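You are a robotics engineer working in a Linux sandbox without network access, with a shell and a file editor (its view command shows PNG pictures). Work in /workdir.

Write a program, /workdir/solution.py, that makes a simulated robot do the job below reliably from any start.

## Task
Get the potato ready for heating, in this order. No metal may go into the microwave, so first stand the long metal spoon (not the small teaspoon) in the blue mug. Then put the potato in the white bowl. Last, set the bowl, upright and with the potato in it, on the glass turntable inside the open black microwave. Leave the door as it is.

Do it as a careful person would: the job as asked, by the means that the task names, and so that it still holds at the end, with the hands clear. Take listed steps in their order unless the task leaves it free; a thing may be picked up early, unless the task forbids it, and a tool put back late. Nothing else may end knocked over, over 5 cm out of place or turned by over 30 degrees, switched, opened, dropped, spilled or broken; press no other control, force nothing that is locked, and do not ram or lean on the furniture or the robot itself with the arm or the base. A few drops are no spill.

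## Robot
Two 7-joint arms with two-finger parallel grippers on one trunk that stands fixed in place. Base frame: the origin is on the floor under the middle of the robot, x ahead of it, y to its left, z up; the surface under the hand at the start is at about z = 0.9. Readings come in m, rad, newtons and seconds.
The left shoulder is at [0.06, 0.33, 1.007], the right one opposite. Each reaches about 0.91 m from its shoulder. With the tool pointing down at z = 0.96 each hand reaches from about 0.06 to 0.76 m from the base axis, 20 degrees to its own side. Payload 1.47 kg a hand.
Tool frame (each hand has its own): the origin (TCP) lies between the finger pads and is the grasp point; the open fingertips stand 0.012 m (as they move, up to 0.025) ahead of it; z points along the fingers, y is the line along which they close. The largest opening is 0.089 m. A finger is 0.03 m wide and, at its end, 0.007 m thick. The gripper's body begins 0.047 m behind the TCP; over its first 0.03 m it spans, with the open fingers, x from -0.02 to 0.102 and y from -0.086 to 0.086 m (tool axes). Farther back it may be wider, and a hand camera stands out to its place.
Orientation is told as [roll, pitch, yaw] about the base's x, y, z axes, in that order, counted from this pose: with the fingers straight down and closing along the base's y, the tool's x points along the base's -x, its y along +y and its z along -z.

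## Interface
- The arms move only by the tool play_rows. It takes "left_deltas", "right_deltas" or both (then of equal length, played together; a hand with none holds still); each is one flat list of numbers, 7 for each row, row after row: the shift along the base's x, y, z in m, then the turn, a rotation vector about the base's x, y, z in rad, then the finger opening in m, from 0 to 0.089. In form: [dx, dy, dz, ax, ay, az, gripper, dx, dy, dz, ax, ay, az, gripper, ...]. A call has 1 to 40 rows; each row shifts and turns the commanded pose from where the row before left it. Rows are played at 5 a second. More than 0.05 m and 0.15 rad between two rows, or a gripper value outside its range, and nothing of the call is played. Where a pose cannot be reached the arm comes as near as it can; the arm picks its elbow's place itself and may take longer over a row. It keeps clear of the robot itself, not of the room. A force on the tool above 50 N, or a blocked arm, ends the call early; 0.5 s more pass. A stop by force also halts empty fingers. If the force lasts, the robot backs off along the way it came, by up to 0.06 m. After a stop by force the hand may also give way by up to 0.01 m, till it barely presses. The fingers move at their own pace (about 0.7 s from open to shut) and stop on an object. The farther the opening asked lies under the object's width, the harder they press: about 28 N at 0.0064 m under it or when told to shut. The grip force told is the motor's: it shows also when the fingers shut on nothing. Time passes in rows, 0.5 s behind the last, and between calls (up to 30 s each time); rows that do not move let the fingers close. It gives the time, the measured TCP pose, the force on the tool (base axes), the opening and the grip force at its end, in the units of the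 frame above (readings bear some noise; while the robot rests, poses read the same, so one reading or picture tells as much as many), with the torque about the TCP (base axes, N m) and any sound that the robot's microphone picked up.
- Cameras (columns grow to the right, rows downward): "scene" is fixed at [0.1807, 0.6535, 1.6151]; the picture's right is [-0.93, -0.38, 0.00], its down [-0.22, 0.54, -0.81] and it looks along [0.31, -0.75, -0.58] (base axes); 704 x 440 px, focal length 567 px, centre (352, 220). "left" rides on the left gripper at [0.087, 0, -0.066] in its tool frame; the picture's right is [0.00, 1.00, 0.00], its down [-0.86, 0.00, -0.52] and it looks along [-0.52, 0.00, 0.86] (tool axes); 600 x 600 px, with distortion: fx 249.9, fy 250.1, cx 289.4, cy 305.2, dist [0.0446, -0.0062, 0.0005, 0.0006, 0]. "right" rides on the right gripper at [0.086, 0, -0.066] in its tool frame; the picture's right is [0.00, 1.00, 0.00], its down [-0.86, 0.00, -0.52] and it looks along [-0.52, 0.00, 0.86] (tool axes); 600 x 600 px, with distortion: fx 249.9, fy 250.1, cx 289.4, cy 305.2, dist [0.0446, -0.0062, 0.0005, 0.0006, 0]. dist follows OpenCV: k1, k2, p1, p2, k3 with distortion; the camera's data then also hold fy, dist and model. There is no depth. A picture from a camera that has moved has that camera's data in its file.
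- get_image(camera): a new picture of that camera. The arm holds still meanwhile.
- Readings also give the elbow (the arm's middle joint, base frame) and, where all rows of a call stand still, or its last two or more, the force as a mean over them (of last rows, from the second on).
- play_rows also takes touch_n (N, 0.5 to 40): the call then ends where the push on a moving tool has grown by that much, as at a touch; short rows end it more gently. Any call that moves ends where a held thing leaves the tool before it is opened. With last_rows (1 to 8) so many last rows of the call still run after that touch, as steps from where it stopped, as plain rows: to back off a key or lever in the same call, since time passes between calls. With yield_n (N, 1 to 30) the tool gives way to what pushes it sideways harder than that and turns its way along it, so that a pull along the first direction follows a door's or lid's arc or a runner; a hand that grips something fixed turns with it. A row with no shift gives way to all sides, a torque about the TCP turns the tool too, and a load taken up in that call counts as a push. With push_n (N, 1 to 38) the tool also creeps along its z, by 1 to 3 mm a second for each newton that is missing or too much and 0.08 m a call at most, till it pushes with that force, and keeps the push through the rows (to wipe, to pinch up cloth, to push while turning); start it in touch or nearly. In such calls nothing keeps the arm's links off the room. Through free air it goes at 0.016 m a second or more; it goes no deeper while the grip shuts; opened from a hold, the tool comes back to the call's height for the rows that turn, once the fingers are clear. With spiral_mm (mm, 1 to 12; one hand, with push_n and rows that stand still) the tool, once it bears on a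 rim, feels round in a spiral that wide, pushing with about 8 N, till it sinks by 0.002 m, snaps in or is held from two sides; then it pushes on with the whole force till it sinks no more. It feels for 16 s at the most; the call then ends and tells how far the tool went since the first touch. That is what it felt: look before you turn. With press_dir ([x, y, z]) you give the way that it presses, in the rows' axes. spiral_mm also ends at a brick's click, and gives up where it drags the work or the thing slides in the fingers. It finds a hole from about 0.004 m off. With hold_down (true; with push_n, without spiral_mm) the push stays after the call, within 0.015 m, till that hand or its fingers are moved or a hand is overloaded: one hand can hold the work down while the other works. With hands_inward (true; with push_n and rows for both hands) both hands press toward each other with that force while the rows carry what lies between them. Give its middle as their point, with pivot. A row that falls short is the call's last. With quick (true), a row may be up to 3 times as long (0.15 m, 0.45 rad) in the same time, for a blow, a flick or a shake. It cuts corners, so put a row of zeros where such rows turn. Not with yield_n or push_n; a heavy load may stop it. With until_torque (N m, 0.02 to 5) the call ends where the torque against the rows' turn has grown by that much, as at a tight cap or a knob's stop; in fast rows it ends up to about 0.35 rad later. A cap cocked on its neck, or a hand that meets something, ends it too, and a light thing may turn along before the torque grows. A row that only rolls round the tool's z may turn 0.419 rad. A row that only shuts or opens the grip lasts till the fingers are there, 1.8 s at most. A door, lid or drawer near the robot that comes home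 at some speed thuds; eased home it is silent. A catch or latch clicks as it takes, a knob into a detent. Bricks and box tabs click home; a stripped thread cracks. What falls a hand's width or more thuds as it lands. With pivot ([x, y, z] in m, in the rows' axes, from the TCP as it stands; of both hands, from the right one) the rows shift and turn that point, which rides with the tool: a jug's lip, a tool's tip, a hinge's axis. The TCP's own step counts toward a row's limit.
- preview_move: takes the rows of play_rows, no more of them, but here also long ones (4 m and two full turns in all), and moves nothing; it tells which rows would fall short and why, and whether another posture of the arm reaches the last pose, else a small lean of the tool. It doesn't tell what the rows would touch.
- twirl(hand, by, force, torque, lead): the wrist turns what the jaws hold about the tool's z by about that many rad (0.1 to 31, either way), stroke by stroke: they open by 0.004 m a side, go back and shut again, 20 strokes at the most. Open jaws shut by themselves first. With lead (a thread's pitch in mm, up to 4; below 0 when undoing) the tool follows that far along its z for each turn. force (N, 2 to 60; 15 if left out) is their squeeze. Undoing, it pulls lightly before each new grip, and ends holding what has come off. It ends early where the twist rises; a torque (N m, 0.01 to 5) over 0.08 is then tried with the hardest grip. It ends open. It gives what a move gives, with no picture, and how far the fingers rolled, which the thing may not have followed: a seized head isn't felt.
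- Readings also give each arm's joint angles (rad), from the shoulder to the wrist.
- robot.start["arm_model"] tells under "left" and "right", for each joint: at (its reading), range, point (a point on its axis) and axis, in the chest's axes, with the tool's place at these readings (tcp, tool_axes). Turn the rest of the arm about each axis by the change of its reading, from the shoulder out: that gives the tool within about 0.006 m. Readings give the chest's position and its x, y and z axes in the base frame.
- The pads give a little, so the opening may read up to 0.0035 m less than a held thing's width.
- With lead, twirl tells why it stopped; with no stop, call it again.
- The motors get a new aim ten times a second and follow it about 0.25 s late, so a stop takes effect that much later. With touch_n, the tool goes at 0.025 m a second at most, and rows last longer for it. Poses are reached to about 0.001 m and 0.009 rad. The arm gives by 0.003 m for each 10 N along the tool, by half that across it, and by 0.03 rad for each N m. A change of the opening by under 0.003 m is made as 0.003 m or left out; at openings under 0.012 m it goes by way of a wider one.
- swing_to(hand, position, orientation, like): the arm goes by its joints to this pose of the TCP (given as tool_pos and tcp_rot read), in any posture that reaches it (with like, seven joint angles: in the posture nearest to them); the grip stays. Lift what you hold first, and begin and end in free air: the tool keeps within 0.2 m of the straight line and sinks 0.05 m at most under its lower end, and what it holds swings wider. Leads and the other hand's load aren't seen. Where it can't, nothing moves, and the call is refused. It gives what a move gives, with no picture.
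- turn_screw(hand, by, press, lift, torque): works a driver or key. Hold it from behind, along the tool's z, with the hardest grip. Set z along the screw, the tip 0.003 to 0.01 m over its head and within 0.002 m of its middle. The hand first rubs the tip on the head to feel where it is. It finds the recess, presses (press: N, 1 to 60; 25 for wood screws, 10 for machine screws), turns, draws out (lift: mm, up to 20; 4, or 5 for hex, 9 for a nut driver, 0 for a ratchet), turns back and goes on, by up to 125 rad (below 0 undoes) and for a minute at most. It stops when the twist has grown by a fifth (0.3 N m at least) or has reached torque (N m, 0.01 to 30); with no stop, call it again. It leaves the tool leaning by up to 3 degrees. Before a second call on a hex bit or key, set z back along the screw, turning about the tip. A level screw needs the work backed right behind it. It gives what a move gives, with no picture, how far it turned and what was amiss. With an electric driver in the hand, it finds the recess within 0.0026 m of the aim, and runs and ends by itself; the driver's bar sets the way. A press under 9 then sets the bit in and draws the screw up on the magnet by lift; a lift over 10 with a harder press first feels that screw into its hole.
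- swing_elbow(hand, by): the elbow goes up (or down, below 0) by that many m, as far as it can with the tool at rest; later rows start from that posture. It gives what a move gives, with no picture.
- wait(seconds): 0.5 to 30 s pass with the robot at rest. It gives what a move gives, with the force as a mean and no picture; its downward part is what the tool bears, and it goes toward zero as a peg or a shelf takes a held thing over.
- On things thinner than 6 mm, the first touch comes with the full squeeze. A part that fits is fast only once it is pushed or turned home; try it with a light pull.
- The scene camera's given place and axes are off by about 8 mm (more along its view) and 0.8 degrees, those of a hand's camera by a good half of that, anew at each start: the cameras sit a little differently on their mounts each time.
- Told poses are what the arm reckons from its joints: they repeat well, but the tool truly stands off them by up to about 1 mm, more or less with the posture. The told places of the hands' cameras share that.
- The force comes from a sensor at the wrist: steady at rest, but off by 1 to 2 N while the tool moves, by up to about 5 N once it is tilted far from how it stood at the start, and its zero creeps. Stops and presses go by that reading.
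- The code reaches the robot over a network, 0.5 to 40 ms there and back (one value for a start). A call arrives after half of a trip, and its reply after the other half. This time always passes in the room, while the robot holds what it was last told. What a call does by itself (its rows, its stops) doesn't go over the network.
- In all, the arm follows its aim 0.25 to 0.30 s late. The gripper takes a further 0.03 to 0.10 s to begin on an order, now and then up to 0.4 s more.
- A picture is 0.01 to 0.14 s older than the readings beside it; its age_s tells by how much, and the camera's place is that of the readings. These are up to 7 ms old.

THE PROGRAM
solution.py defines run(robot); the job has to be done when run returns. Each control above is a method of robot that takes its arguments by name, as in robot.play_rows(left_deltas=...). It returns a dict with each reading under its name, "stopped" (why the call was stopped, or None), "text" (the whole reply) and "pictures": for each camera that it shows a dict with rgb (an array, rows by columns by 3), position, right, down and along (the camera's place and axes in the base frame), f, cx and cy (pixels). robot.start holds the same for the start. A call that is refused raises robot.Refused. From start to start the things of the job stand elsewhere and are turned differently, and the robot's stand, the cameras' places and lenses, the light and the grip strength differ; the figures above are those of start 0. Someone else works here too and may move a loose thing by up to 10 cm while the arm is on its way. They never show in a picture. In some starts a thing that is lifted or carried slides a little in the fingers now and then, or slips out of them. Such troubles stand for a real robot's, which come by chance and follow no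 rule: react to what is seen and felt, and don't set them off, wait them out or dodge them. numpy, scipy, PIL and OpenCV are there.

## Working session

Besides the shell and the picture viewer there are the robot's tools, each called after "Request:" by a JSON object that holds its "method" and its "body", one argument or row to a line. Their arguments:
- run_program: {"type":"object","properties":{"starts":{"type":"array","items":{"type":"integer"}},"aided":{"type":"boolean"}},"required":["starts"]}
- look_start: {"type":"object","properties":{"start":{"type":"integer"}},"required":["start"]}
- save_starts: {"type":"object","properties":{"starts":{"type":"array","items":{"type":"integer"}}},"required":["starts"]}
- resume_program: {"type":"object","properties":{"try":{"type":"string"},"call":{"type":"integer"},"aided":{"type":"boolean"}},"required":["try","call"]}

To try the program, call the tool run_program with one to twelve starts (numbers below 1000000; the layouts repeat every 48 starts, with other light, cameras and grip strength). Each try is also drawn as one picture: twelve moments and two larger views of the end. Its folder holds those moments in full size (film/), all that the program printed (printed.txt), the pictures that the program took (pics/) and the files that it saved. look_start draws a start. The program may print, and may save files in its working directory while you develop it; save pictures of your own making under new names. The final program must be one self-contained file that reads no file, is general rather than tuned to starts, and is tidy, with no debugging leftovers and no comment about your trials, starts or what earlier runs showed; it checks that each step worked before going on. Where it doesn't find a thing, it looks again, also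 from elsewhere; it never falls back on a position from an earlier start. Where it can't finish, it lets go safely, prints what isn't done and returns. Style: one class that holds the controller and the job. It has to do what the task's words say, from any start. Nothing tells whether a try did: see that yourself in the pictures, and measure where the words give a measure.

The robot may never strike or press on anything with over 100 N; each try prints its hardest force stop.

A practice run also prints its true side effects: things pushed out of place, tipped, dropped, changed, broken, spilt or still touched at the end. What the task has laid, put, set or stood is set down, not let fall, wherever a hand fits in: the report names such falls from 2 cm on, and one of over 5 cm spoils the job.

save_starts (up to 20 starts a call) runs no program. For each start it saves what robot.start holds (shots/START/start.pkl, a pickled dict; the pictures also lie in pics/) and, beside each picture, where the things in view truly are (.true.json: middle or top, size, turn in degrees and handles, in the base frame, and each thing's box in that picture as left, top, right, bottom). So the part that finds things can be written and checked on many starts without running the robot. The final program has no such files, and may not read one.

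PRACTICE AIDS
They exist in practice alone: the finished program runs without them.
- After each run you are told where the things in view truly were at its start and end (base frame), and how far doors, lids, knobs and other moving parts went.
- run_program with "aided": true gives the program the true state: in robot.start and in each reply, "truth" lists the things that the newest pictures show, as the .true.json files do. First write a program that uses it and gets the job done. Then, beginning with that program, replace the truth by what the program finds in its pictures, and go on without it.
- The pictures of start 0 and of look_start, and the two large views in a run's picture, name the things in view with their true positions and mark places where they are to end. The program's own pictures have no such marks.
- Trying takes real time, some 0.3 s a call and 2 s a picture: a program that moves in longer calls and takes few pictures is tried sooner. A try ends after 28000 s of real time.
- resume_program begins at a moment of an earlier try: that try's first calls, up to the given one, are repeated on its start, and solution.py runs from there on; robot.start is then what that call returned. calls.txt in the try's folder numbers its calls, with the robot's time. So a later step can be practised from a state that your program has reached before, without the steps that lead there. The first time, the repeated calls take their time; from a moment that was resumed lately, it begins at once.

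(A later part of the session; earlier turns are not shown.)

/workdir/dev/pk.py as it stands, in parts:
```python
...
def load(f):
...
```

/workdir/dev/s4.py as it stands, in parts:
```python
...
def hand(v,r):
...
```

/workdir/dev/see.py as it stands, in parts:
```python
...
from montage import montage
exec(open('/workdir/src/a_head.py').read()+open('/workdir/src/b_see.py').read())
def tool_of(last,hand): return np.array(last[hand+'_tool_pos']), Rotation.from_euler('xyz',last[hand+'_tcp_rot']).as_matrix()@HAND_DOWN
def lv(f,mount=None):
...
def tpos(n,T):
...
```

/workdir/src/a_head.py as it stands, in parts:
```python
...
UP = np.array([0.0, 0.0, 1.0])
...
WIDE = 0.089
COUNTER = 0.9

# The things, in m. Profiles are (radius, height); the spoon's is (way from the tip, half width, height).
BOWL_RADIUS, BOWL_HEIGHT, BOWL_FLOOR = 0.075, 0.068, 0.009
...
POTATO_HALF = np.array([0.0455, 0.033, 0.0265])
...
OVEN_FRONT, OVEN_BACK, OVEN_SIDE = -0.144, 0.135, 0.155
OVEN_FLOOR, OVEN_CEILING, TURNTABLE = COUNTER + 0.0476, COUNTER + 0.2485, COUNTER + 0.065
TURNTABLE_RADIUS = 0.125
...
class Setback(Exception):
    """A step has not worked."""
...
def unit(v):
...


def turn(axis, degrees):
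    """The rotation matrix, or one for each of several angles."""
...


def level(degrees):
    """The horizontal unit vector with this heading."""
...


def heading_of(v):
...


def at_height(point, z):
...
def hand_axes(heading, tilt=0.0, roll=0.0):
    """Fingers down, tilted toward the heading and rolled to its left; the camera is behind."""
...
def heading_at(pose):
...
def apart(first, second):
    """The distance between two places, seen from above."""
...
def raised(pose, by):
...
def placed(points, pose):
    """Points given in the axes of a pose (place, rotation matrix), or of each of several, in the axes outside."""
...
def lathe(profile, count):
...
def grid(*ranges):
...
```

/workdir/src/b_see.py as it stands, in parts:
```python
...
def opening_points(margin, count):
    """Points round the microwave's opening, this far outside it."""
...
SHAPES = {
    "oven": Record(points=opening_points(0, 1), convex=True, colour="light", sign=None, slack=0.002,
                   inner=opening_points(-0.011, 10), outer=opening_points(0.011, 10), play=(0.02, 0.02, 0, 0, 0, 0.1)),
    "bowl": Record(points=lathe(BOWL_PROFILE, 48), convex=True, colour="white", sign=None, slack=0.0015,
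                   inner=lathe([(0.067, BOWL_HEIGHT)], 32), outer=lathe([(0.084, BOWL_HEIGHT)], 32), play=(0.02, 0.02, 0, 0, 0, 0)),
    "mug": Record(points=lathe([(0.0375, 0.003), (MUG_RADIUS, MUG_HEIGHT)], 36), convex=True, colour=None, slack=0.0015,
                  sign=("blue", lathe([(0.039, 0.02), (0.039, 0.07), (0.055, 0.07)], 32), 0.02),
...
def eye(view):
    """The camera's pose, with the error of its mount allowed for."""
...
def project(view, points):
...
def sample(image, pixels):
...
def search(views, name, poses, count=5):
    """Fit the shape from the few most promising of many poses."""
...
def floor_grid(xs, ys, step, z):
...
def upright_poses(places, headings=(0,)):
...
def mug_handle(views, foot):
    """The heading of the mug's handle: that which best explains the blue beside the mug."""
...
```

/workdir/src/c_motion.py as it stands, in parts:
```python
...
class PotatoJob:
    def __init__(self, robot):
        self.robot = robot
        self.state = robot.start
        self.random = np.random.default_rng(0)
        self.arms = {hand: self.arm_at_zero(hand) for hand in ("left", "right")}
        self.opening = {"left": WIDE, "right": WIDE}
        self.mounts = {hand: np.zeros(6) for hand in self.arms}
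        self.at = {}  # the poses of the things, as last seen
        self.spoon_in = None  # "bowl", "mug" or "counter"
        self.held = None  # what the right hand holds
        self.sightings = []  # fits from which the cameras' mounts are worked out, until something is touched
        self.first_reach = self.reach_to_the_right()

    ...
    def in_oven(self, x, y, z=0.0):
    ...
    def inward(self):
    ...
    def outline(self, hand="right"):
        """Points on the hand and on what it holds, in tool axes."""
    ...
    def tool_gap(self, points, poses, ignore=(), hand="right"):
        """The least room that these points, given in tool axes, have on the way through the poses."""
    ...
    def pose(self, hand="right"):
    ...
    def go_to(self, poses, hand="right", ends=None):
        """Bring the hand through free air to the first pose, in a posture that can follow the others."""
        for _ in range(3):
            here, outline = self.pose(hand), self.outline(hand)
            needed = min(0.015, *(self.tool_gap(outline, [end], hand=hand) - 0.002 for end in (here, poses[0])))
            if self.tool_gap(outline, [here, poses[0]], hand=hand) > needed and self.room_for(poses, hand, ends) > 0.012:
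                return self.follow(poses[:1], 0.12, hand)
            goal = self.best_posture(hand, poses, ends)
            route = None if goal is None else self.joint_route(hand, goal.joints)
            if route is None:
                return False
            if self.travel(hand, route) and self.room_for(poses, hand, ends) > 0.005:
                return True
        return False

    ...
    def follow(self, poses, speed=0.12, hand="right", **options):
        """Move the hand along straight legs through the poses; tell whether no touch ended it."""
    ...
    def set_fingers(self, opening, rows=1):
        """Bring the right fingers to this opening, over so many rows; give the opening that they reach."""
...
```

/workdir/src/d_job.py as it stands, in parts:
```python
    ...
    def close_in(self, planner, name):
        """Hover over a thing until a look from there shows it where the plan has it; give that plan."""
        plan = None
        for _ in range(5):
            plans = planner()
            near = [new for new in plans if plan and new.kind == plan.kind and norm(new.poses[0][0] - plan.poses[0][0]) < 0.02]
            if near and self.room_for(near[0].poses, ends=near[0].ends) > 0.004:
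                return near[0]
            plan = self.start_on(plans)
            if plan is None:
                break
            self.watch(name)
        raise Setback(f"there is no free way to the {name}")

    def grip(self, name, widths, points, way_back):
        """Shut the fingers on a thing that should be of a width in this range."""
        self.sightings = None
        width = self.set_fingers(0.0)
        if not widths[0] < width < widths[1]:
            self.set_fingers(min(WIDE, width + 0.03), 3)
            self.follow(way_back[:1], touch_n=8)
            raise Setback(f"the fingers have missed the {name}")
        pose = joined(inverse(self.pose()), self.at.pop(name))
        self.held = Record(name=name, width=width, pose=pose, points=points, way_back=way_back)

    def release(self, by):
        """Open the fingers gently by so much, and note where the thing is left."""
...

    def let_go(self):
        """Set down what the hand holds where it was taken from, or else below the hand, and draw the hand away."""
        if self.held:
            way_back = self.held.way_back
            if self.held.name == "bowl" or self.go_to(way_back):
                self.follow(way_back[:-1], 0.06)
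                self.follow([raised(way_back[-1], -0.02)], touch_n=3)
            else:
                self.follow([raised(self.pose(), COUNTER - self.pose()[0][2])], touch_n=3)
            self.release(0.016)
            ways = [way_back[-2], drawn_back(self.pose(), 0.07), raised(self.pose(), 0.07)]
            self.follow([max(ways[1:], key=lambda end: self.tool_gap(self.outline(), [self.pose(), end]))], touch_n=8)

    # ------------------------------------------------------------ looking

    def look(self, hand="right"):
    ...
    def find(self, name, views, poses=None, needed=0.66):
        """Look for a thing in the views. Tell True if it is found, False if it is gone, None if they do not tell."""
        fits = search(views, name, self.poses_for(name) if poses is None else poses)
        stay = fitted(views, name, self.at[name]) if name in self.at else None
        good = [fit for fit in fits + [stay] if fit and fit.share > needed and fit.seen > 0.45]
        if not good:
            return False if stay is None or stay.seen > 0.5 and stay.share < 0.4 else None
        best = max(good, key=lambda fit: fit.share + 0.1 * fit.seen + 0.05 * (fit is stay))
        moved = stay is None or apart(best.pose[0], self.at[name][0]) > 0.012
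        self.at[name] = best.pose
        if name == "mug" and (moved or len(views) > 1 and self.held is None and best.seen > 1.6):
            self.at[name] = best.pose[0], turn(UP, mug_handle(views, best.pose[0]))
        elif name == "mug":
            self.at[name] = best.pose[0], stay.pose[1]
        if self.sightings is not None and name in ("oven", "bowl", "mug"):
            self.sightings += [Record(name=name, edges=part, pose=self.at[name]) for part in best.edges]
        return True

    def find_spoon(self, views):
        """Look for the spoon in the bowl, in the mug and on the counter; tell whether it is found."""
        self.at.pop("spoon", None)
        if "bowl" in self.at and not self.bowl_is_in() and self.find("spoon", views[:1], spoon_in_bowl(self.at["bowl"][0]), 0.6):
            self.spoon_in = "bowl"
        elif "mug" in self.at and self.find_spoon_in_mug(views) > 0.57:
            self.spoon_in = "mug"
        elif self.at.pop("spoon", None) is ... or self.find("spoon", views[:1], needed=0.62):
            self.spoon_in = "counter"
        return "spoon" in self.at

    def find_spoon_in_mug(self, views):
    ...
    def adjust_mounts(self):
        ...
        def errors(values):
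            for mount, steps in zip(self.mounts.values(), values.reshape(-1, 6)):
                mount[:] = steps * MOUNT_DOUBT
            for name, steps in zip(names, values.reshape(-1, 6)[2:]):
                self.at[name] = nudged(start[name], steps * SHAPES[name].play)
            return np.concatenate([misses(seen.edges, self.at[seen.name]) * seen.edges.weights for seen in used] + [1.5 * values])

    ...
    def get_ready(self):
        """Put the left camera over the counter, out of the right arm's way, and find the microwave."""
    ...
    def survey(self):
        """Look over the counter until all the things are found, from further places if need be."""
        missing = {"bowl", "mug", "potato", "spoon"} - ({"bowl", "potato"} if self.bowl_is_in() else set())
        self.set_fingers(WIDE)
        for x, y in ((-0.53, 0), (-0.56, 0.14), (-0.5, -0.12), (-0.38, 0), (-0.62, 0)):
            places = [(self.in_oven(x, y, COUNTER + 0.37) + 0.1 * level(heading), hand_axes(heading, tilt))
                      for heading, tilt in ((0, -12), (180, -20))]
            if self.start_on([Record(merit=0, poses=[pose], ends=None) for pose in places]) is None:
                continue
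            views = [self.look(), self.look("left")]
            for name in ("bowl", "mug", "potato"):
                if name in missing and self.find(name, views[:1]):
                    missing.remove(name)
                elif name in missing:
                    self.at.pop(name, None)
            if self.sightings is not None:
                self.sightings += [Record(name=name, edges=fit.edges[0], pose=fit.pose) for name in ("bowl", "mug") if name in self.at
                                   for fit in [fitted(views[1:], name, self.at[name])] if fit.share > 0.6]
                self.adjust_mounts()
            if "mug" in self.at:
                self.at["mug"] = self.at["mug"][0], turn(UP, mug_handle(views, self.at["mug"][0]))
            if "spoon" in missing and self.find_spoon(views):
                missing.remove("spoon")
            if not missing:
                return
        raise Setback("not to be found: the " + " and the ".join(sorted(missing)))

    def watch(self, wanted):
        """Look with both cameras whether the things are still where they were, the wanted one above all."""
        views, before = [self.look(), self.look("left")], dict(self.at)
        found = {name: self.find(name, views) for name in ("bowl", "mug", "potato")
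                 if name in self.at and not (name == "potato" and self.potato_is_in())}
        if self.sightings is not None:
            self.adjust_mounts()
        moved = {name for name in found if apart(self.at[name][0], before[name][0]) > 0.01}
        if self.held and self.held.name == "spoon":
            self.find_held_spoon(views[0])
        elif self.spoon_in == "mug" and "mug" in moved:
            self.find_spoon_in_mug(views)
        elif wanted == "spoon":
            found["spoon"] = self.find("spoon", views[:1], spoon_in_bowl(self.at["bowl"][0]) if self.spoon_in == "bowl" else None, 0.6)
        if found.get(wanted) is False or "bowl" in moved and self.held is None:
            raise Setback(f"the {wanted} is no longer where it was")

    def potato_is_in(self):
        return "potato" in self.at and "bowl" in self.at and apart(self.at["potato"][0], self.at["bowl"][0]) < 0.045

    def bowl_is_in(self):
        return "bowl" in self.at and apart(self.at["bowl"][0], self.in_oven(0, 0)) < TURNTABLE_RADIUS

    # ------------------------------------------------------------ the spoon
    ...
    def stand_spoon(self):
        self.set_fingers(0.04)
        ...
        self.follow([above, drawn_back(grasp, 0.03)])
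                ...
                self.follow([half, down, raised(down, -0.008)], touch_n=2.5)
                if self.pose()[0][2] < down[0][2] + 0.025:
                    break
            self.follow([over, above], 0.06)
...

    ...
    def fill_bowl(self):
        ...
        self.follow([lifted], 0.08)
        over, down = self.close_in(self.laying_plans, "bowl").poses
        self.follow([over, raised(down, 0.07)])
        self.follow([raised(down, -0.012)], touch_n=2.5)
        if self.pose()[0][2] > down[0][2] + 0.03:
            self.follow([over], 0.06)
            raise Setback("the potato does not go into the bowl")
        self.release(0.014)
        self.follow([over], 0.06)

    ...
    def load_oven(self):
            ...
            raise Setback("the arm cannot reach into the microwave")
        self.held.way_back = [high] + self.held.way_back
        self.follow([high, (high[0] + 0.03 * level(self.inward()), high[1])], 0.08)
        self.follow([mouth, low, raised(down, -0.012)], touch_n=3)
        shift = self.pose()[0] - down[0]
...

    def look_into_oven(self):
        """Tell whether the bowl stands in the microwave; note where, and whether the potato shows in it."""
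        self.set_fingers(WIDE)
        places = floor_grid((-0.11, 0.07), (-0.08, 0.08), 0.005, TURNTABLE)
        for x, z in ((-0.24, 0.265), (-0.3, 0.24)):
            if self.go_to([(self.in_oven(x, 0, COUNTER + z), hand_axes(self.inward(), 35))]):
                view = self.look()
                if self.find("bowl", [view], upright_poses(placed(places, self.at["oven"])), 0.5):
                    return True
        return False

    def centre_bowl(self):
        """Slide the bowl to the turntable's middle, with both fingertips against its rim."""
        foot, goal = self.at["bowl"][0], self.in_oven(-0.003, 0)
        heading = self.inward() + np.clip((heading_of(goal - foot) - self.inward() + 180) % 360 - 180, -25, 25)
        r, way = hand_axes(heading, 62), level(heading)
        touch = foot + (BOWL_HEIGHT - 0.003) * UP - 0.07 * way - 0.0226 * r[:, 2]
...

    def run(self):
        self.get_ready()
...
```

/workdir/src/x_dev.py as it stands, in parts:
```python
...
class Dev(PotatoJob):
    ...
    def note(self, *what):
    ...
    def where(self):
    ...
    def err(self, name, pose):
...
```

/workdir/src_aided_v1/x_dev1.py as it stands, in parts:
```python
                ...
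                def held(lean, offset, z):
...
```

View /tmp/a.png

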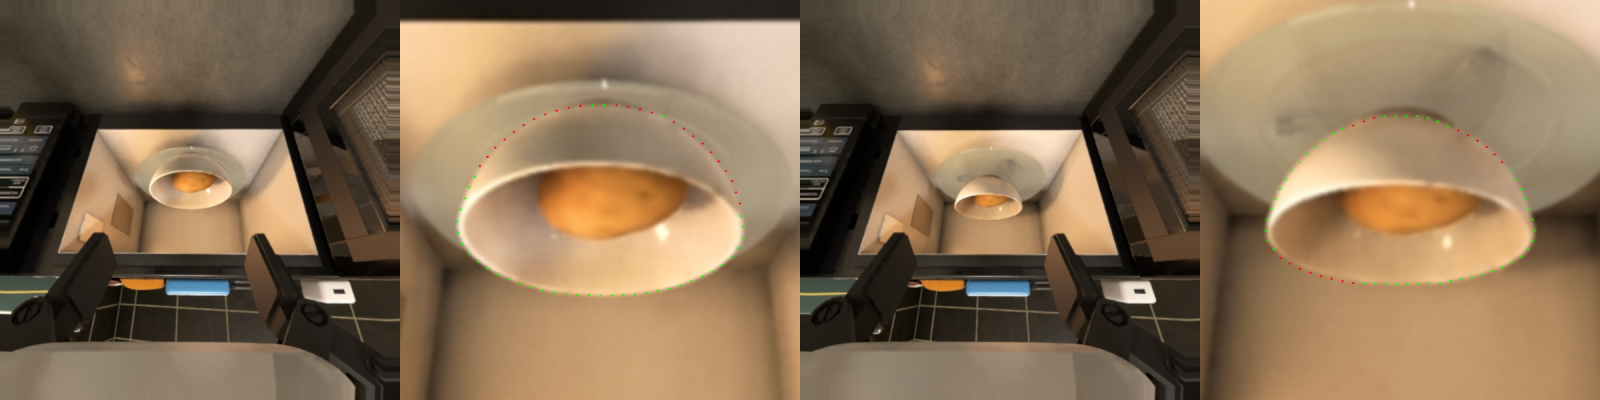

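```bash
cd /workdir && python3 - <<'E'
import re
def sub(f,a,b,n=1):
    s=open(f).read(); assert s.count(a)>=1,(f,a); open(f,'w').write(s.replace(a,b,n))
B='src/b_see.py'; D='src/d_job.py'; C='src/c_motion.py'
sub(B,'''outer=opening_points(0.011, 10), play=(0.02, 0.02, 0, 0, 0, 0.1)),''','''outer=opening_points(0.011, 10), play=(0.02, 0.02, 0.01, 0.01, 0.002, 0.1)),''')
sub(B,'''    "mug": Record(''','''    "rim": Record(points=lathe([(0.0745, BOWL_HEIGHT)], 48), convex=True, colour=None, sign=None, slack=0.0015, inner=None,
                  play=(0.02, 0.02, 0.002, 0, 0, 0)),
    "mug": Record(''')
sub(D,'''        self.at[name] = best.pose
        if name == "mug" and (moved or len(views) > 1 and self.held is None and best.seen > 1.6):
            self.at[name] = best.pose[0], turn(UP, mug_handle(views, best.pose[0]))
        elif name == "mug":
            self.at[name] = best.pose[0], stay.pose[1]
''','''        self.at[name] = best.pose
        if name == "oven":
            self.at[name] = at_height(best.pose[0], 0), turn(UP, heading_at(best.pose))
        elif name == "mug":
            self.at[name] = best.pose[0], turn(UP, mug_handle(views, best.pose[0])) if moved else stay.pose[1]
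''')
sub(D,'''steps * SHAPES[name].play)
            return''','''steps * SHAPES[name].play * [1, 1, 0, 0, 0, 1])
            return''')
sub(D,'''        elif self.at.pop("spoon", None) is ... or self.find("spoon", views[:1], needed=0.62):
            self.spoon_in = "counter"
        return "spoon" in self.at
''','''        else:
            self.at.pop("spoon", None)
            self.spoon_in = "counter" if self.find("spoon", views[:1], needed=0.62) else None
        return "spoon" in self.at
''')
s=open(D).read()
a=s.index('    def let_go(self):'); b=s.index('    # ------------------------------------------------------------ looking')
s=s[:a]+'''    def set_back(self):
        """Set what the hand holds down where it was taken from, or else below the hand."""
        way_back = self.held.way_back
        if self.held.name == "bowl" or self.go_to(way_back):
            self.follow(way_back[:-1], 0.06)
            self.follow([raised(way_back[-1], -0.02)], touch_n=3)
        else:
            self.follow([raised(self.pose(), COUNTER - self.pose()[0][2])], touch_n=3)
        self.release(0.016)

    def back_off(self):
        """Draw the hand away from whatever it is near, by the freest of a few straight ways."""
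        (p, r), outline = self.pose(), self.outline()
        if "oven" in self.at and self.tool_gap(outline, [(p, r)]) < 0.02:
            ways = [-r[:, 2], unit(UP - r[:, 2]), UP, -level(self.inward())]
            way = max(ways, key=lambda way: self.tool_gap(outline, [(p + 0.025 * way, r), (p + 0.08 * way, r)]))
            self.follow([(p + 0.08 * way, r)], touch_n=8)

'''+s[b:]
a=s.index('    def look_into_oven(self):'); b=s.index('    def centre_bowl(self):')
s=s[:a]+'''    def look_into_oven(self):
        """Note where the bowl stands in the microwave and whether the potato shows in it; tell whether it is there."""
        places = placed(floor_grid((-0.14, 0.07), (-0.08, 0.08), 0.003, TURNTABLE), self.at["oven"])
        self.at.pop("potato", None)
        for x, z in ((-0.24, 0.265), (-0.3, 0.24)):
            if self.go_to([(self.in_oven(x, 0, COUNTER + z), hand_axes(self.inward(), 35))]):
                view = self.look()
                best = max(search([view], "rim", upright_poses(places), 8), key=lambda fit: fit.share, default=None)
                if best and best.share > 0.55:
                    self.at["bowl"] = at_height(best.pose[0], TURNTABLE), best.pose[1]
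                    if potato_shows(view, self.at["bowl"][0]):
                        self.at["potato"] = raised(self.at["bowl"], BOWL_FLOOR + POTATO_HALF[2])
                        return True
        return self.bowl_is_in()

'''+s[b:]
a=s.index('    def run(self):')
s=s[:a]+'''    # ------------------------------------------------------------ the job as a whole

    def open_steps(self):
        """The steps that are left as things were last seen, in their order, each with what it has to bring about."""
        steps = [(self.spoon_in == "mug", self.stand_spoon, "the spoon is not in the mug"),
                 (self.potato_is_in(), self.fill_bowl, "the potato is not in the bowl"),
                 (self.bowl_is_in(), self.load_oven, "the bowl is not in the microwave"),
                 (self.bowl_is_in(0.012), self.centre_bowl, "the bowl is not on the turntable's middle")]
        return [(step, lack) for done, step, lack in steps if not done]

    def attempt(self, step):
        """Carry out a step; tell whether it ran to its end."""
        try:
            step()
            return True
        except (Setback, self.robot.Refused) as setback:
            print(f"Setback: {setback}")
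            return False

    def take_stock(self):
        """See where everything is."""
        if "oven" not in self.at:
            self.get_ready()
        self.set_fingers(WIDE)
        if self.bowl_left:
            self.at.pop("bowl", None)
            self.look_into_oven()
        self.survey()

    def run(self):
        for _ in range(ROUNDS):
            if not self.attempt(self.take_stock):
                self.attempt(self.back_off)
                continue
            if not self.open_steps():
                print("Done: the spoon stands in the mug, and the bowl with the potato on the turntable.")
                return
            if not self.attempt(self.open_steps()[0][0]):
                for _ in range(3):
                    if self.held:
                        self.attempt(self.set_back)
                self.attempt(self.back_off)
        print("Not done: " + "; ".join(lack for _, lack in self.open_steps()))
'''
s=s.replace('''    def bowl_is_in(self):
        return "bowl" in self.at and apart(self.at["bowl"][0], self.in_oven(0, 0)) < TURNTABLE_RADIUS
''','''    def bowl_is_in(self, within=-OVEN_FRONT):
        return "bowl" in self.at and apart(self.at["bowl"][0], self.in_oven(0, 0)) < within
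''')
s=s.replace('''        self.set_fingers(WIDE)
        for x, y in ((-0.53''','''        for x, y in ((-0.53''')
s=s.replace('''        self.held.way_back = [high] + self.held.way_back
''','''        self.held.way_back = [high] + self.held.way_back
        self.bowl_left = True
''')
s=s.replace('''            self.watch(name)
        raise''','''            self.watch(name)
        raise''')
s=s.replace('''            raise Setback(f"the {wanted} is no longer where it was")
''','''            raise Setback(f"the {wanted} is no longer where it was")
        return wanted not in moved
''')
s=s.replace('''                if self.pose()[0][2] < down[0][2] + 0.025:
                    break''','''                if self.watch("mug") and self.pose()[0][2] < down[0][2] + 0.025:
                    break''')
s=s.replace('''        over, down = self.close_in(self.laying_plans, "bowl").poses
        self.follow([over, raised(down, 0.07)])
        self.follow([raised(down, -0.012)], touch_n=2.5)
        if self.pose()[0][2] > down[0][2] + 0.03:
            self.follow([over], 0.06)
            raise Setback("the potato does not go into the bowl")
''','''        for _ in range(3):
            over, down = self.close_in(self.laying_plans, "bowl").poses
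            self.follow([over, raised(down, 0.07)])
            self.follow([raised(down, -0.012)], touch_n=2.5)
            if self.watch("bowl") and self.pose()[0][2] < down[0][2] + 0.03:
                break
            self.follow([over], 0.06)
        else:
            raise Setback("the potato does not go into the bowl")
''')
open(D,'w').write(s)
sub(C,'''        self.held = None  # what''','''        self.bowl_left = False  # whether the bowl has been carried up to the microwave
        self.held = None  # what''')
sub('src/a_head.py','''COUNTER = 0.9
''','''COUNTER = 0.9
ROUNDS = 14  # of looking and doing a step, at the most
''')
open(B,'a').write('''

def potato_shows(view, foot):
    """Whether there is something much yellower in the bowl than its far wall, which a low camera sees above it."""
    ahead = foot - eye(view)[0]
    ahead = foot, turn(UP, heading_of(ahead))
    warmth = np.log((view.rgb[..., 0] + 8) / (view.rgb[..., 2] + 8))
    inside, wall = (sample(warmth, project(view, placed(points, ahead))) for points in (
        grid(np.linspace(-0.01, 0.03, 5), np.linspace(-0.03, 0.03, 7), [0.055]), lathe([(0.07, 0.062)], 48)[np.arange(-8, 9)]))
    return np.percentile(inside, 70) - np.median(wall) > 0.3
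''')
X='src/x_dev.py'
sub(X,'''    def grip(self''','''    def attempt(self, step):
        self.note('STEP', step.__name__)
        try:
            step()
            return True
        except (Setback, self.robot.Refused) as setback:
            self.note('SETBACK', str(setback)[:150], self.where()); print('Setback', step.__name__, str(setback)[:60])
            return False

    def look_into_oven(self):
        r = PotatoJob.look_into_oven(self)
        self.note('  in oven', r, 'potato' in self.at, r and self.err('bowl', self.at['bowl']))
        return r

    def grip(self''')
E
sh src/build_dev.sh
cat > dev/v1.py <<'E'
from see import *
for f in sys.argv[1:]:
    d=pk.load(f); v=lv(f,d['mounts']['right']); c=tpos('bowl',v.T)
    places = placed(floor_grid((-0.14, 0.07), (-0.08, 0.08), 0.003, TURNTABLE), d['at']["oven"])
    t=time.time(); fits=search([v],'rim',upright_poses(places),8)
    print(v.name,[(round(x.share,2),round(apart(x.pose[0],c)*1000)) for x in fits], potato_shows(v,at_height(c,TURNTABLE)), round(time.time()-t,1))
E
cd dev; python3 v1.py ../runs/017_start0/p2[23]*.pkl
```

```text
start0 p22_lookintooven_right [(np.float64(0.87), 5), (np.float64(0.86), 4), (np.float64(0.28), 39), (np.float64(0.87), 5), (np.float64(0.28), 39), (np.float64(0.86), 4), (np.float64(0.24), 48), (np.float64(0.28), 78)] True 0.1
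start0 p23_lookintooven_right [(np.float64(0.77), 4), (np.float64(0.76), 3), (np.float64(0.21), 60), (np.float64(0.76), 3), (np.float64(0.32), 19), (np.float64(0.29), 147), (np.float64(0.24), 107), (np.float64(0.78), 4)] True 0.1
```

Request:
{"method": "run_program", "body": {
  "starts": [2,5,7,8,10,11,13,14],
  "aided": true
}}

```text
start 2: the program ran to its end; ended at 197 s after 97 calls; force stops 0; side effects: none; picture: runs/018_start2/film.png
truly, at the start (base frame, m): spoon middle [0.525, 0.036, 0.959], turned -81.0 degrees; mug middle [0.381, 0.173, 0.947], turned -22.0 degrees; potato middle [0.345, -0.245, 0.926], turned -104.0 degrees; cereal bowl middle [0.53, -0.02, 0.934], turned -90.0 degrees; microwave cavity top [0.923, -0.18, 0.965], turned -106.0 degrees; thaw by time key middle [0.702, -0.344, 1.101], slid to -0.0 (shut 0.0, open 0.001); thaw by weight key middle [0.693, -0.374, 1.101], slid to -0.0 (shut 0.0, open 0.001); popcorn key middle [0.704, -0.339, 1.081], slid to -0.0 (shut 0.0, open 0.001); baked potato key middle [0.698, -0.359, 1.081], slid to -0.0 (shut 0.0, open 0.001); mixed vegetables key middle [0.704, -0.339, 1.065], slid to -0.0 (shut 0.0, open 0.001); microwave door middle [0.661, 0.112, 1.042], turned to 100.0 degrees (shut 0.0, open 100.0); pizza key middle [0.692, -0.379, 1.081], slid to -0.0 (shut 0.0, open 0.001); hot drink key middle [0.698, -0.359, 1.065], slid to -0.0 (shut 0.0, open 0.001); ten min key middle [0.704, -0.339, 1.046], slid to -0.0 (shut 0.0, open 0.001); ready meal key middle [0.692, -0.379, 1.065], slid to -0.0 (shut 0.0, open 0.001); one min key middle [0.698, -0.359, 1.046], slid to -0.0 (shut 0.0, open 0.001)
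truly, at the end (base frame, m): spoon middle [0.355, 0.205, 0.983], turned -73.0 degrees; mug middle [0.381, 0.173, 0.947], turned -22.0 degrees; potato middle [0.915, -0.177, 0.999], turned -69.0 degrees; cereal bowl middle [0.917, -0.178, 0.999], turned -149.0 degrees; microwave door middle [0.661, 0.112, 1.042], turned to 100.0 degrees (shut 0.0, open 100.0)
truly, parts that move: thaw by time key slides from 0 (shut) to 1 (open) mm: -0 at the start, -0 to -0 on the way, -0 at the end; thaw by weight key slides from 0 (shut) to 1 (open) mm: -0 at the start, -0 to -0 on the way, -0 at the end; popcorn key slides from 0 (shut) to 1 (open) mm: -0 at the start, -0 to -0 on the way, -0 at the end; baked potato key slides from 0 (shut) to 1 (open) mm: -0 at the start, -0 to -0 on the way, -0 at the end; mixed vegetables key slides from 0 (shut) to 1 (open) mm: -0 at the start, -0 to -0 on the way, -0 at the end; microwave door turns from 0 (shut) to 100 (open) degrees: 100 at the start, 100 to 100 on the way, 100 at the end; pizza key slides from 0 (shut) to 1 (open) mm: -0 at the start, -0 to -0 on the way, -0 at the end; hot drink key slides from 0 (shut) to 1 (open) mm: -0 at the start, -0 to -0 on the way, -0 at the end
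Done: the spoon stands in the mug, and the bowl with the potato on the turntable.

start 5: the program ran to its end; ended at 638 s after 319 calls; force stops 0; side effects: none; picture: runs/018_start5/film.png
truly, at the start (base frame, m): spoon middle [0.525, 0.036, 0.959], turned -81.0 degrees; mug middle [0.321, 0.095, 0.947], turned 103.0 degrees; potato middle [0.402, -0.186, 0.926], turned 174.0 degrees; cereal bowl middle [0.53, -0.02, 0.934], turned -90.0 degrees; microwave cavity top [0.923, -0.18, 0.965], turned -106.0 degrees; microwave door middle [0.661, 0.112, 1.042], turned to 100.0 degrees (shut 0.0, open 100.0)
truly, at the end (base frame, m): spoon middle [0.519, 0.024, 0.956], turned -75.0 degrees; mug middle [0.321, 0.095, 0.947], turned 103.0 degrees; potato middle [0.402, -0.186, 0.926], turned 174.0 degrees; cereal bowl middle [0.53, -0.023, 0.934], turned -91.0 degrees; microwave cavity top [0.923, -0.18, 0.965], turned -106.0 degrees; microwave door middle [0.661, 0.112, 1.042], turned to 100.0 degrees (shut 0.0, open 100.0); bun top middle [0.651, 0.4, 0.95]; phone charger middle [0.866, 0.013, 1.186], turned -16.0 degrees; beef patty middle [0.651, 0.397, 0.928]; bun base middle [0.649, 0.4, 0.914]; burger plate middle [0.65, 0.4, 0.91], turned -90.0 degrees; sheet of kitchen paper middle [0.86, 0.215, 0.9], its own corners [[0.755, 0.315, 0.9], [0.755, 0.115, 0.9], [0.965, 0.115, 0.9], [0.965, 0.315, 0.9]], 100% lying open; top drawer middle [0.492, 0.417, 0.779], slid to 0.0 (shut 0.0, open 0.475)
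truly, parts that move: microwave door turns from 0 (shut) to 100 (open) degrees: 100 at the start, 100 to 100 on the way, 100 at the end; thaw by time key slides from 0 (shut) to 1 (open) mm: -0 at the start, -0 to -0 on the way, -0 at the end; thaw by weight key slides from 0 (shut) to 1 (open) mm: -0 at the start, -0 to -0 on the way, -0 at the end; popcorn key slides from 0 (shut) to 1 (open) mm: -0 at the start, -0 to -0 on the way, -0 at the end; baked potato key slides from 0 (shut) to 1 (open) mm: -0 at the start, -0 to -0 on the way, -0 at the end; mixed vegetables key slides from 0 (shut) to 1 (open) mm: -0 at the start, -0 to -0 on the way, -0 at the end; pizza key slides from 0 (shut) to 1 (open) mm: -0 at the start, -0 to -0 on the way, -0 at the end; hot drink key slides from 0 (shut) to 1 (open) mm: -0 at the start, -0 to -0 on the way, -0 at the end
Setback stand_spoon the mug is no longer where it was
Setback stand_spoon the mug is no longer where it was
Setback stand_spoon the mug is no longer where it was
Setback stand_spoon the mug is no longer where it was
Setback stand_spoon the mug is no longer where it was
Setback stand_spoon the mug is no longer where it was
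Setback stand_spoon the mug is no longer where it was
Setback stand_spoon the mug is no longer where it was
Setback stand_spoon the mug is no longer where it was
Setback stand_spoon the mug is no longer where it was
Setback stand_spoon the mug is no longer where it was
Setback stand_spoon the mug is no longer where it was
Setback stand_spoon the mug is no longer where it was
Setback stand_spoon the mug is no longer where it was
Not done: the spoon is not in the mug; the potato is not in the bowl; the bowl is not in the microwave; the bowl is not on the turntable's middle

start 7: the program ran to its end; ended at 195 s after 94 calls; force stops 0; side effects: none; picture: runs/018_start7/film.png
truly, at the start (base frame, m): spoon middle [0.525, -0.014, 0.959], turned -81.0 degrees; mug middle [0.333, 0.05, 0.947], turned -2.0 degrees; potato middle [0.277, -0.236, 0.926], turned -93.0 degrees; cereal bowl middle [0.53, -0.07, 0.934], turned -90.0 degrees; microwave cavity top [0.923, -0.23, 0.965], turned -106.0 degrees; microwave door middle [0.661, 0.062, 1.042], turned to 100.0 degrees (shut 0.0, open 100.0)
truly, at the end (base frame, m): spoon middle [0.309, 0.077, 0.982], turned -75.0 degrees; mug middle [0.333, 0.05, 0.947], turned -2.0 degrees; potato middle [0.915, -0.228, 0.999], turned -74.0 degrees; cereal bowl middle [0.917, -0.228, 0.999], turned -152.0 degrees; microwave door middle [0.661, 0.062, 1.042], turned to 100.0 degrees (shut 0.0, open 100.0)
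truly, parts that move: microwave door turns from 0 (shut) to 100 (open) degrees: 100 at the start, 100 to 100 on the way, 100 at the end; thaw by time key slides from 0 (shut) to 1 (open) mm: -0 at the start, -0 to -0 on the way, -0 at the end; popcorn key slides from 0 (shut) to 1 (open) mm: -0 at the start, -0 to -0 on the way, -0 at the end; thaw by weight key slides from 0 (shut) to 1 (open) mm: -0 at the start, -0 to -0 on the way, -0 at the end; baked potato key slides from 0 (shut) to 1 (open) mm: -0 at the start, -0 to -0 on the way, -0 at the end; mixed vegetables key slides from 0 (shut) to 1 (open) mm: -0 at the start, -0 to -0 on the way, -0 at the end; hot drink key slides from 0 (shut) to 1 (open) mm: -0 at the start, -0 to -0 on the way, -0 at the end; pizza key slides from 0 (shut) to 1 (open) mm: -0 at the start, -0 to -0 on the way, -0 at the end
Done: the spoon stands in the mug, and the bowl with the potato on the turntable.

start 8: the program ran to its end; ended at 275 s after 153 calls; force stops 0; side effects: blue mug was pushed out of place; picture: runs/018_start8/film.png
truly, at the start (base frame, m): spoon middle [0.525, -0.064, 0.959], turned -81.0 degrees; mug middle [0.354, 0.054, 0.947], turned -56.0 degrees; potato middle [0.342, -0.245, 0.926], turned 152.0 degrees; cereal bowl middle [0.53, -0.12, 0.934], turned -90.0 degrees; microwave cavity top [0.923, -0.28, 0.965], turned -106.0 degrees; microwave door middle [0.661, 0.012, 1.042], turned to 100.0 degrees (shut 0.0, open 100.0)
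truly, at the end (base frame, m): spoon middle [0.497, -0.047, 0.983], turned -68.0 degrees; mug middle [0.512, -0.089, 0.947], turned -54.0 degrees; potato middle [0.596, -0.194, 0.934], turned 168.0 degrees; cereal bowl middle [0.598, -0.188, 0.934], turned -93.0 degrees; microwave door middle [0.661, 0.012, 1.042], turned to 100.0 degrees (shut 0.0, open 100.0)
truly, parts that move: microwave door turns from 0 (shut) to 100 (open) degrees: 100 at the start, 100 to 100 on the way, 100 at the end; thaw by time key slides from 0 (shut) to 1 (open) mm: -0 at the start, -0 to -0 on the way, -0 at the end; popcorn key slides from 0 (shut) to 1 (open) mm: -0 at the start, -0 to -0 on the way, -0 at the end; mixed vegetables key slides from 0 (shut) to 1 (open) mm: -0 at the start, -0 to -0 on the way, -0 at the end; thaw by weight key slides from 0 (shut) to 1 (open) mm: -0 at the start, -0 to -0 on the way, -0 at the end; baked potato key slides from 0 (shut) to 1 (open) mm: -0 at the start, -0 to -0 on the way, -0 at the end; ten min key slides from 0 (shut) to 1 (open) mm: -0 at the start, -0 to -0 on the way, -0 at the end; hot drink key slides from 0 (shut) to 1 (open) mm: -0 at the start, -0 to -0 on the way, -0 at the end
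Setback stand_spoon the mug is no longer where it was
Setback stand_spoon the mug is no longer where it was
Setback set_back the spoon has slipped out of the fingers
Setback load_oven there is no free way to the bowl
Setback load_oven there is no free way to the bowl
Setback load_oven there is no free way to the bowl
Setback load_oven there is no free way to the bowl
Setback load_oven there is no free way to the bowl
Setback load_oven there is no free way to the bowl
Setback load_oven there is no free way to the bowl
Setback load_oven there is no free way to the bowl
Setback load_oven there is no free way to the bowl
Setback load_oven there is no free way to the bowl
Setback load_oven there is no free way to the bowl
Not done: the bowl is not in the microwave; the bowl is not on the turntable's middle

start 10: the program ran to its end; ended at 198 s after 101 calls; force stops 0; side effects: none; picture: runs/018_start10/film.png
truly, at the start (base frame, m): spoon middle [0.525, -0.114, 0.959], turned -81.0 degrees; mug middle [0.411, -0.015, 0.947], turned 8.0 degrees; potato middle [0.328, -0.366, 0.926], turned -123.0 degrees; cereal bowl middle [0.53, -0.17, 0.934], turned -90.0 degrees; microwave cavity top [0.923, -0.33, 0.965], turned -106.0 degrees; microwave door middle [0.661, -0.038, 1.042], turned to 100.0 degrees (shut 0.0, open 100.0)
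truly, at the end (base frame, m): spoon middle [0.373, 0.003, 0.984], turned -44.0 degrees; mug middle [0.411, -0.015, 0.947], turned 8.0 degrees; microwave door middle [0.661, -0.038, 1.042], turned to 100.0 degrees (shut 0.0, open 100.0)
truly, parts that move: microwave door turns from 0 (shut) to 100 (open) degrees: 100 at the start, 100 to 100 on the way, 100 at the end; thaw by time key slides from 0 (shut) to 1 (open) mm: -0 at the start, -0 to -0 on the way, -0 at the end; popcorn key slides from 0 (shut) to 1 (open) mm: -0 at the start, -0 to -0 on the way, -0 at the end; mixed vegetables key slides from 0 (shut) to 1 (open) mm: -0 at the start, -0 to -0 on the way, -0 at the end; ten min key slides from 0 (shut) to 1 (open) mm: -0 at the start, -0 to -0 on the way, -0 at the end; baked potato key slides from 0 (shut) to 1 (open) mm: -0 at the start, -0 to -0 on the way, -0 at the end; hot drink key slides from 0 (shut) to 1 (open) mm: -0 at the start, -0 to -0 on the way, -0 at the end; thaw by weight key slides from 0 (shut) to 1 (open) mm: -0 at the start, -0 to -0 on the way, -0 at the end
Done: the spoon stands in the mug, and the bowl with the potato on the turntable.

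start 11: the program ran to its end; ended at 197 s after 105 calls; force stops 0; side effects: none; picture: runs/018_start11/film.png
truly, at the start (base frame, m): spoon middle [0.475, 0.036, 0.959], turned -81.0 degrees; mug middle [0.386, 0.161, 0.947], turned 4.0 degrees; potato middle [0.241, -0.152, 0.926], turned -119.0 degrees; cereal bowl middle [0.48, -0.02, 0.934], turned -90.0 degrees; microwave cavity top [0.873, -0.18, 0.965], turned -106.0 degrees; microwave door middle [0.611, 0.112, 1.042], turned to 100.0 degrees (shut 0.0, open 100.0); thaw by time key middle [0.652, -0.344, 1.101], slid to -0.0 (shut 0.0, open 0.001); thaw by weight key middle [0.643, -0.374, 1.101], slid to -0.0 (shut 0.0, open 0.001); popcorn key middle [0.654, -0.339, 1.081], slid to -0.0 (shut 0.0, open 0.001); baked potato key middle [0.648, -0.359, 1.081], slid to -0.0 (shut 0.0, open 0.001); mixed vegetables key middle [0.654, -0.339, 1.065], slid to -0.0 (shut 0.0, open 0.001); hot drink key middle [0.648, -0.359, 1.065], slid to -0.0 (shut 0.0, open 0.001); ten min key middle [0.654, -0.339, 1.046], slid to -0.0 (shut 0.0, open 0.001); one min key middle [0.648, -0.359, 1.046], slid to -0.0 (shut 0.0, open 0.001); cook power key middle [0.648, -0.359, 1.031], slid to -0.0 (shut 0.0, open 0.001); weight down key middle [0.652, -0.343, 1.012], slid to -0.0 (shut 0.0, open 0.001)
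truly, at the end (base frame, m): spoon middle [0.353, 0.182, 0.983], turned -54.0 degrees; mug middle [0.386, 0.161, 0.947], turned 4.0 degrees; potato middle [0.872, -0.18, 0.999], turned 125.0 degrees; cereal bowl middle [0.87, -0.179, 0.999], turned -134.0 degrees; microwave door middle [0.611, 0.112, 1.042], turned to 100.0 degrees (shut 0.0, open 100.0)
truly, parts that move: microwave door turns from 0 (shut) to 100 (open) degrees: 100 at the start, 100 to 100 on the way, 100 at the end; thaw by time key slides from 0 (shut) to 1 (open) mm: -0 at the start, -0 to -0 on the way, -0 at the end; thaw by weight key slides from 0 (shut) to 1 (open) mm: -0 at the start, -0 to -0 on the way, -0 at the end; popcorn key slides from 0 (shut) to 1 (open) mm: -0 at the start, -0 to -0 on the way, -0 at the end; baked potato key slides from 0 (shut) to 1 (open) mm: -0 at the start, -0 to -0 on the way, -0 at the end; mixed vegetables key slides from 0 (shut) to 1 (open) mm: -0 at the start, -0 to -0 on the way, -0 at the end; hot drink key slides from 0 (shut) to 1 (open) mm: -0 at the start, -0 to -0 on the way, -0 at the end; ten min key slides from 0 (shut) to 1 (open) mm: -0 at the start, -0 to -0 on the way, -0 at the end
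Done: the spoon stands in the mug, and the bowl with the potato on the turntable.

start 13: the program ran to its end; ended at 320 s after 168 calls; force stops 0; side effects: none; picture: runs/018_start13/film.png
truly, at the start (base frame, m): spoon middle [0.525, -0.014, 0.959], turned -81.0 degrees; mug middle [0.317, 0.136, 0.947], turned 145.0 degrees; potato middle [0.388, -0.184, 0.926], turned -105.0 degrees; cereal bowl middle [0.53, -0.07, 0.934], turned -90.0 degrees; microwave cavity top [0.923, -0.23, 0.965], turned -106.0 degrees; microwave door middle [0.661, 0.062, 1.042], turned to 100.0 degrees (shut 0.0, open 100.0); thaw by time key middle [0.702, -0.394, 1.101], slid to -0.0 (shut 0.0, open 0.001)
truly, at the end (base frame, m): spoon middle [0.344, 0.141, 0.983], turned -75.0 degrees; mug middle [0.336, 0.125, 0.947], turned 151.0 degrees; potato middle [0.917, -0.228, 0.999], turned 110.0 degrees; cereal bowl middle [0.918, -0.227, 0.999], turned -149.0 degrees; microwave door middle [0.661, 0.062, 1.042], turned to 100.0 degrees (shut 0.0, open 100.0)
truly, parts that move: microwave door turns from 0 (shut) to 100 (open) degrees: 100 at the start, 100 to 100 on the way, 100 at the end; thaw by time key slides from 0 (shut) to 1 (open) mm: -0 at the start, -0 to -0 on the way, -0 at the end; popcorn key slides from 0 (shut) to 1 (open) mm: -0 at the start, -0 to -0 on the way, -0 at the end; thaw by weight key slides from 0 (shut) to 1 (open) mm: -0 at the start, -0 to -0 on the way, -0 at the end; baked potato key slides from 0 (shut) to 1 (open) mm: -0 at the start, -0 to -0 on the way, -0 at the end; mixed vegetables key slides from 0 (shut) to 1 (open) mm: -0 at the start, -0 to -0 on the way, -0 at the end; pizza key slides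 from 0 (shut) to 1 (open) mm: -0 at the start, -0 to -0 on the way, -0 at the end; hot drink key slides from 0 (shut) to 1 (open) mm: -0 at the start, -0 to -0 on the way, -0 at the end
Setback stand_spoon the mug is no longer where it was
Setback stand_spoon the mug is no longer where it was
Done: the spoon stands in the mug, and the bowl with the potato on the turntable.

start 14: the program ran to its end; ended at 196 s after 98 calls; force stops 0; side effects: none; picture: runs/018_start14/film.png
truly, at the start (base frame, m): spoon middle [0.525, -0.014, 0.959], turned -81.0 degrees; mug middle [0.305, 0.091, 0.947], turned -134.0 degrees; potato middle [0.342, -0.129, 0.926], turned 136.0 degrees; cereal bowl middle [0.53, -0.07, 0.934], turned -90.0 degrees; microwave cavity top [0.923, -0.23, 0.965], turned -106.0 degrees; microwave door middle [0.661, 0.062, 1.042], turned to 100.0 degrees (shut 0.0, open 100.0)
truly, at the end (base frame, m): spoon middle [0.309, 0.134, 0.986], turned -76.0 degrees; mug middle [0.305, 0.091, 0.947], turned -134.0 degrees; potato middle [0.92, -0.228, 0.999], turned 109.0 degrees; cereal bowl middle [0.919, -0.229, 0.999], turned -148.0 degrees; microwave door middle [0.661, 0.062, 1.042], turned to 100.0 degrees (shut 0.0, open 100.0)
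truly, parts that move: microwave door turns from 0 (shut) to 100 (open) degrees: 100 at the start, 100 to 100 on the way, 100 at the end; thaw by time key slides from 0 (shut) to 1 (open) mm: -0 at the start, -0 to -0 on the way, -0 at the end; popcorn key slides from 0 (shut) to 1 (open) mm: -0 at the start, -0 to -0 on the way, -0 at the end; thaw by weight key slides from 0 (shut) to 1 (open) mm: -0 at the start, -0 to -0 on the way, -0 at the end; mixed vegetables key slides from 0 (shut) to 1 (open) mm: -0 at the start, -0 to -0 on the way, -0 at the end; ten min key slides from 0 (shut) to 1 (open) mm: -0 at the start, -0 to -0 on the way, -0 at the end; one min key slides from 0 (shut) to 1 (open) mm: -0 at the start, -0 to -0 on the way, -0 at the end; cook power key slides from 0 (shut) to 1 (open) mm: -0 at the start, -0 to -0 on the way, -0 at the end
Done: the spoon stands in the mug, and the bowl with the potato on the turntable.
```

```bash
cd /workdir; for s in 5 8 13; do echo == $s; grep -B14 -m1 SETBACK runs/018_start$s/log.txt | cut -c1-150; done; echo; grep -E "TRUTH mug|SETBACK|STEP|STOP|TRUTH bowl" runs/018_start8/log.txt | cut -c1-150 | head -32;  grep -E "TRUTH mug|SETBACK|STEP|STOP" runs/018_start13/log.txt | cut -c1-150
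```

```text
== 5
  36.5   find spoon True 0.74/1.00 other 0.45/1.00 e=3
  42.2 grip spoon p=[0.5182, 0.0858, 0.99] F=[0.2, -0.2, 0.3] o=0.0401
  43.7 gripped spoon p=[0.5182, 0.0858, 0.9901] F=[0.2, -0.2, 0.0] o=0.012
  45.8 look p08 standspoon right
  45.8    TRUTH spoon [0.528 0.016 1.06 ] -82.0 33
  45.8   find held 0.79 tip moved [-2. -0. 14.] e=3
  51.8 plan 100 ((105, 0), 0.025) cpu 0.6
  51.8 look p09 watch right
  51.8    TRUTH spoon [0.319 0.113 1.151] -73.0 85
  51.8 look p10 watch left
  51.8   find bowl None 0.82/0.23 other 0.30/0.11 e=0.5
  51.8   find mug False 0.17/1.00 other 0.65/1.00 e=20.9 a=-171
  51.8   find potato True 0.76/1.00 other 0.00/1.00 e=78.3 a=0
  51.8   find held 0.74 tip moved [-0. -0.  2.] e=3
  51.8 SETBACK the mug is no longer where it was p=[0.317, 0.1189, 1.2111] F=[-0.1, -0.3, -0.6] o=0.012
== 8
  61.3 look p10 watch left
  61.3   find bowl True 0.74/0.61 other 0.44/0.62 e=6.2
  61.3   find mug True 0.85/1.00 other 0.19/1.67 e=11.8 a=0
  61.3   find potato True 0.80/0.70 other 0.63/0.78 e=13.6 a=-24
  61.3   find held 0.60 tip moved [-0. -0.  1.] e=3
  66.2 look p11 standspoon right
  66.2    TRUTH spoon [0.333 0.091 1.109] -72.0 83
  72.4 look p12 watch right
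  72.4    TRUTH spoon [0.33  0.101 0.987] -75.0 59
  72.4 look p13 watch left
  72.4   find bowl None 0.78/0.28 other 0.00/0.00 e=6.2
  72.4   find mug False 0.30/0.86 other 0.23/1.56 e=11.2 a=0
  72.4   find potato None 0.00/0.00 other 0.00/0.00 e=13.6 a=-24
  72.4   find held 0.00 tip moved [0. 0. 0.] e=8
  72.4 SETBACK the mug is no longer where it was p=[0.3207, 0.1342, 1.0403] F=[1.2, -1.2, 1.9] o=0.012
== 13
  45.2   find spoon True 0.64/1.00 other 0.46/1.00 e=2
  50.6 grip spoon p=[0.5158, 0.036, 0.9906] F=[-0.2, -0.3, 0.5] o=0.0403
  52.2 gripped spoon p=[0.5157, 0.0359, 0.9905] F=[-0.3, -0.4, 0.4] o=0.0119
  54.2 look p08 standspoon right
  54.2    TRUTH spoon [ 0.53  -0.035  1.058] -81.0 33
  54.2   find held 0.73 tip moved [-1. -1.  9.] e=2
  61.0 plan 92 ((105, 0), 0.025) cpu 0.7
  61.0 look p09 watch right
  61.0    TRUTH spoon [0.269 0.186 1.152] -77.0 84
  61.0 look p10 watch left
  61.0   find bowl None 0.00/0.00 other 0.68/0.42 e=2.5
  61.0   find mug False 0.20/1.00 other 0.62/0.94 e=72.0 a=147
  61.0   find potato None 0.00/0.00 other 0.00/0.00 e=77.0 a=-3
  61.0   find held 0.66 tip moved [-1. -0.  1.] e=3
  61.0 SETBACK the mug is no longer where it was p=[0.2669, 0.1923, 1.2111] F=[-0.1, -0.1, 0.7] o=0.0119

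   0.0 STEP take_stock
  21.4    TRUTH mug [0.344 0.069 0.947] -56.0 0
  21.4    TRUTH bowl [ 0.53  -0.12   0.934] -90.0 0
  39.9 STEP stand_spoon
  72.4 SETBACK the mug is no longer where it was p=[0.3207, 0.1342, 1.0403] F=[1.2, -1.2, 1.9] o=0.012
  72.4 STEP set_back
  86.2 STOP stopped in row 6 (right hand): the force on the tool changed [] p=[0.5163, -0.0136, 0.9829] F=[-0.1, -1.1, 0.9] o=0.012
  88.1 STEP back_off
  91.9 STEP take_stock
  96.7    TRUTH mug [0.341 0.074 0.947] -56.0 0
  96.7 STEP stand_spoon
 129.7 STOP stopped in row 7 (right hand): the force on the tool changed [] p=[0.3279, 0.1284, 1.0458] F=[-0.1, -0.1, 0.1] o=0.012
 129.7 SETBACK the mug is no longer where it was p=[0.3279, 0.1284, 1.0458] F=[-0.1, -0.1, 0.1] o=0.012
 129.7 STEP set_back
 134.7 SETBACK the spoon has slipped out of the fingers p=[0.5184, -0.0379, 1.0869] F=[-0.8, 0.6, -0.6] o=0.0036
 134.7 STEP back_off
 134.7 STEP take_stock
 140.2    TRUTH mug [ 0.501 -0.074  0.947] -54.0 0
 140.2    TRUTH bowl [ 0.598 -0.186  0.934] -94.0 0
 157.6 STEP fill_bowl
 183.1 STOP stopped in row 4 (right hand): the force on the tool changed [] p=[0.5967, -0.1939, 0.9457] F=[-0.2, -0.5, -1.5] o=0.0655
 188.1 STEP take_stock
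 193.4 STEP load_oven
 196.4 SETBACK there is no free way to the bowl p=[0.3173, -0.1263, 1.2697] F=[-0.1, 0.4, -0.8] o=0.0296
 196.4 STEP back_off
 196.4 STEP take_stock
 201.3 STEP load_oven
 204.5 SETBACK there is no free way to the bowl p=[0.3172, -0.1267, 1.2699] F=[-0.2, 0.2, -0.8] o=0.0296
 204.5 STEP back_off
 204.5 STEP take_stock
 209.1 STEP load_oven
 212.1 SETBACK there is no free way to the bowl p=[0.3169, -0.1267, 1.2701] F=[-0.3, 0.2, -0.5] o=0.0296
   0.0 STEP take_stock
  22.1    TRUTH mug [0.332 0.126 0.947] 145.0 0
  38.4 STEP stand_spoon
  61.0 SETBACK the mug is no longer where it was p=[0.2669, 0.1923, 1.2111] F=[-0.1, -0.1, 0.7] o=0.0119
  61.0 STEP set_back
  75.6 STEP back_off
  79.4 STEP take_stock
  84.6 STEP stand_spoon
 117.7 SETBACK the mug is no longer where it was p=[0.3162, 0.177, 1.0399] F=[0.0, 0.6, 1.6] o=0.0119
 117.7 STEP set_back
 135.6 STEP back_off
 139.4 STEP take_stock
 144.7    TRUTH mug [0.352 0.116 0.947] 151.0 0
 144.7 STEP stand_spoon
 182.8 STEP take_stock
 187.5 STEP fill_bowl
 213.2 STOP stopped in row 4 (right hand): the force on the tool changed [] p=[0.529, -0.0724, 0.9431] F=[0.9, -0.6, 0.2] o=0.0659
 218.4 STEP take_stock
 223.2 STEP load_oven
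 270.1 STOP stopped in row 9 (right hand): the force on the tool changed [] p=[0.7873, -0.2252, 1.0154] F=[1.0, 0.1, -3.5] o=0.0151
 277.9 STEP take_stock
 296.0 STEP centre_bowl
 311.0 STEP take_stock
```

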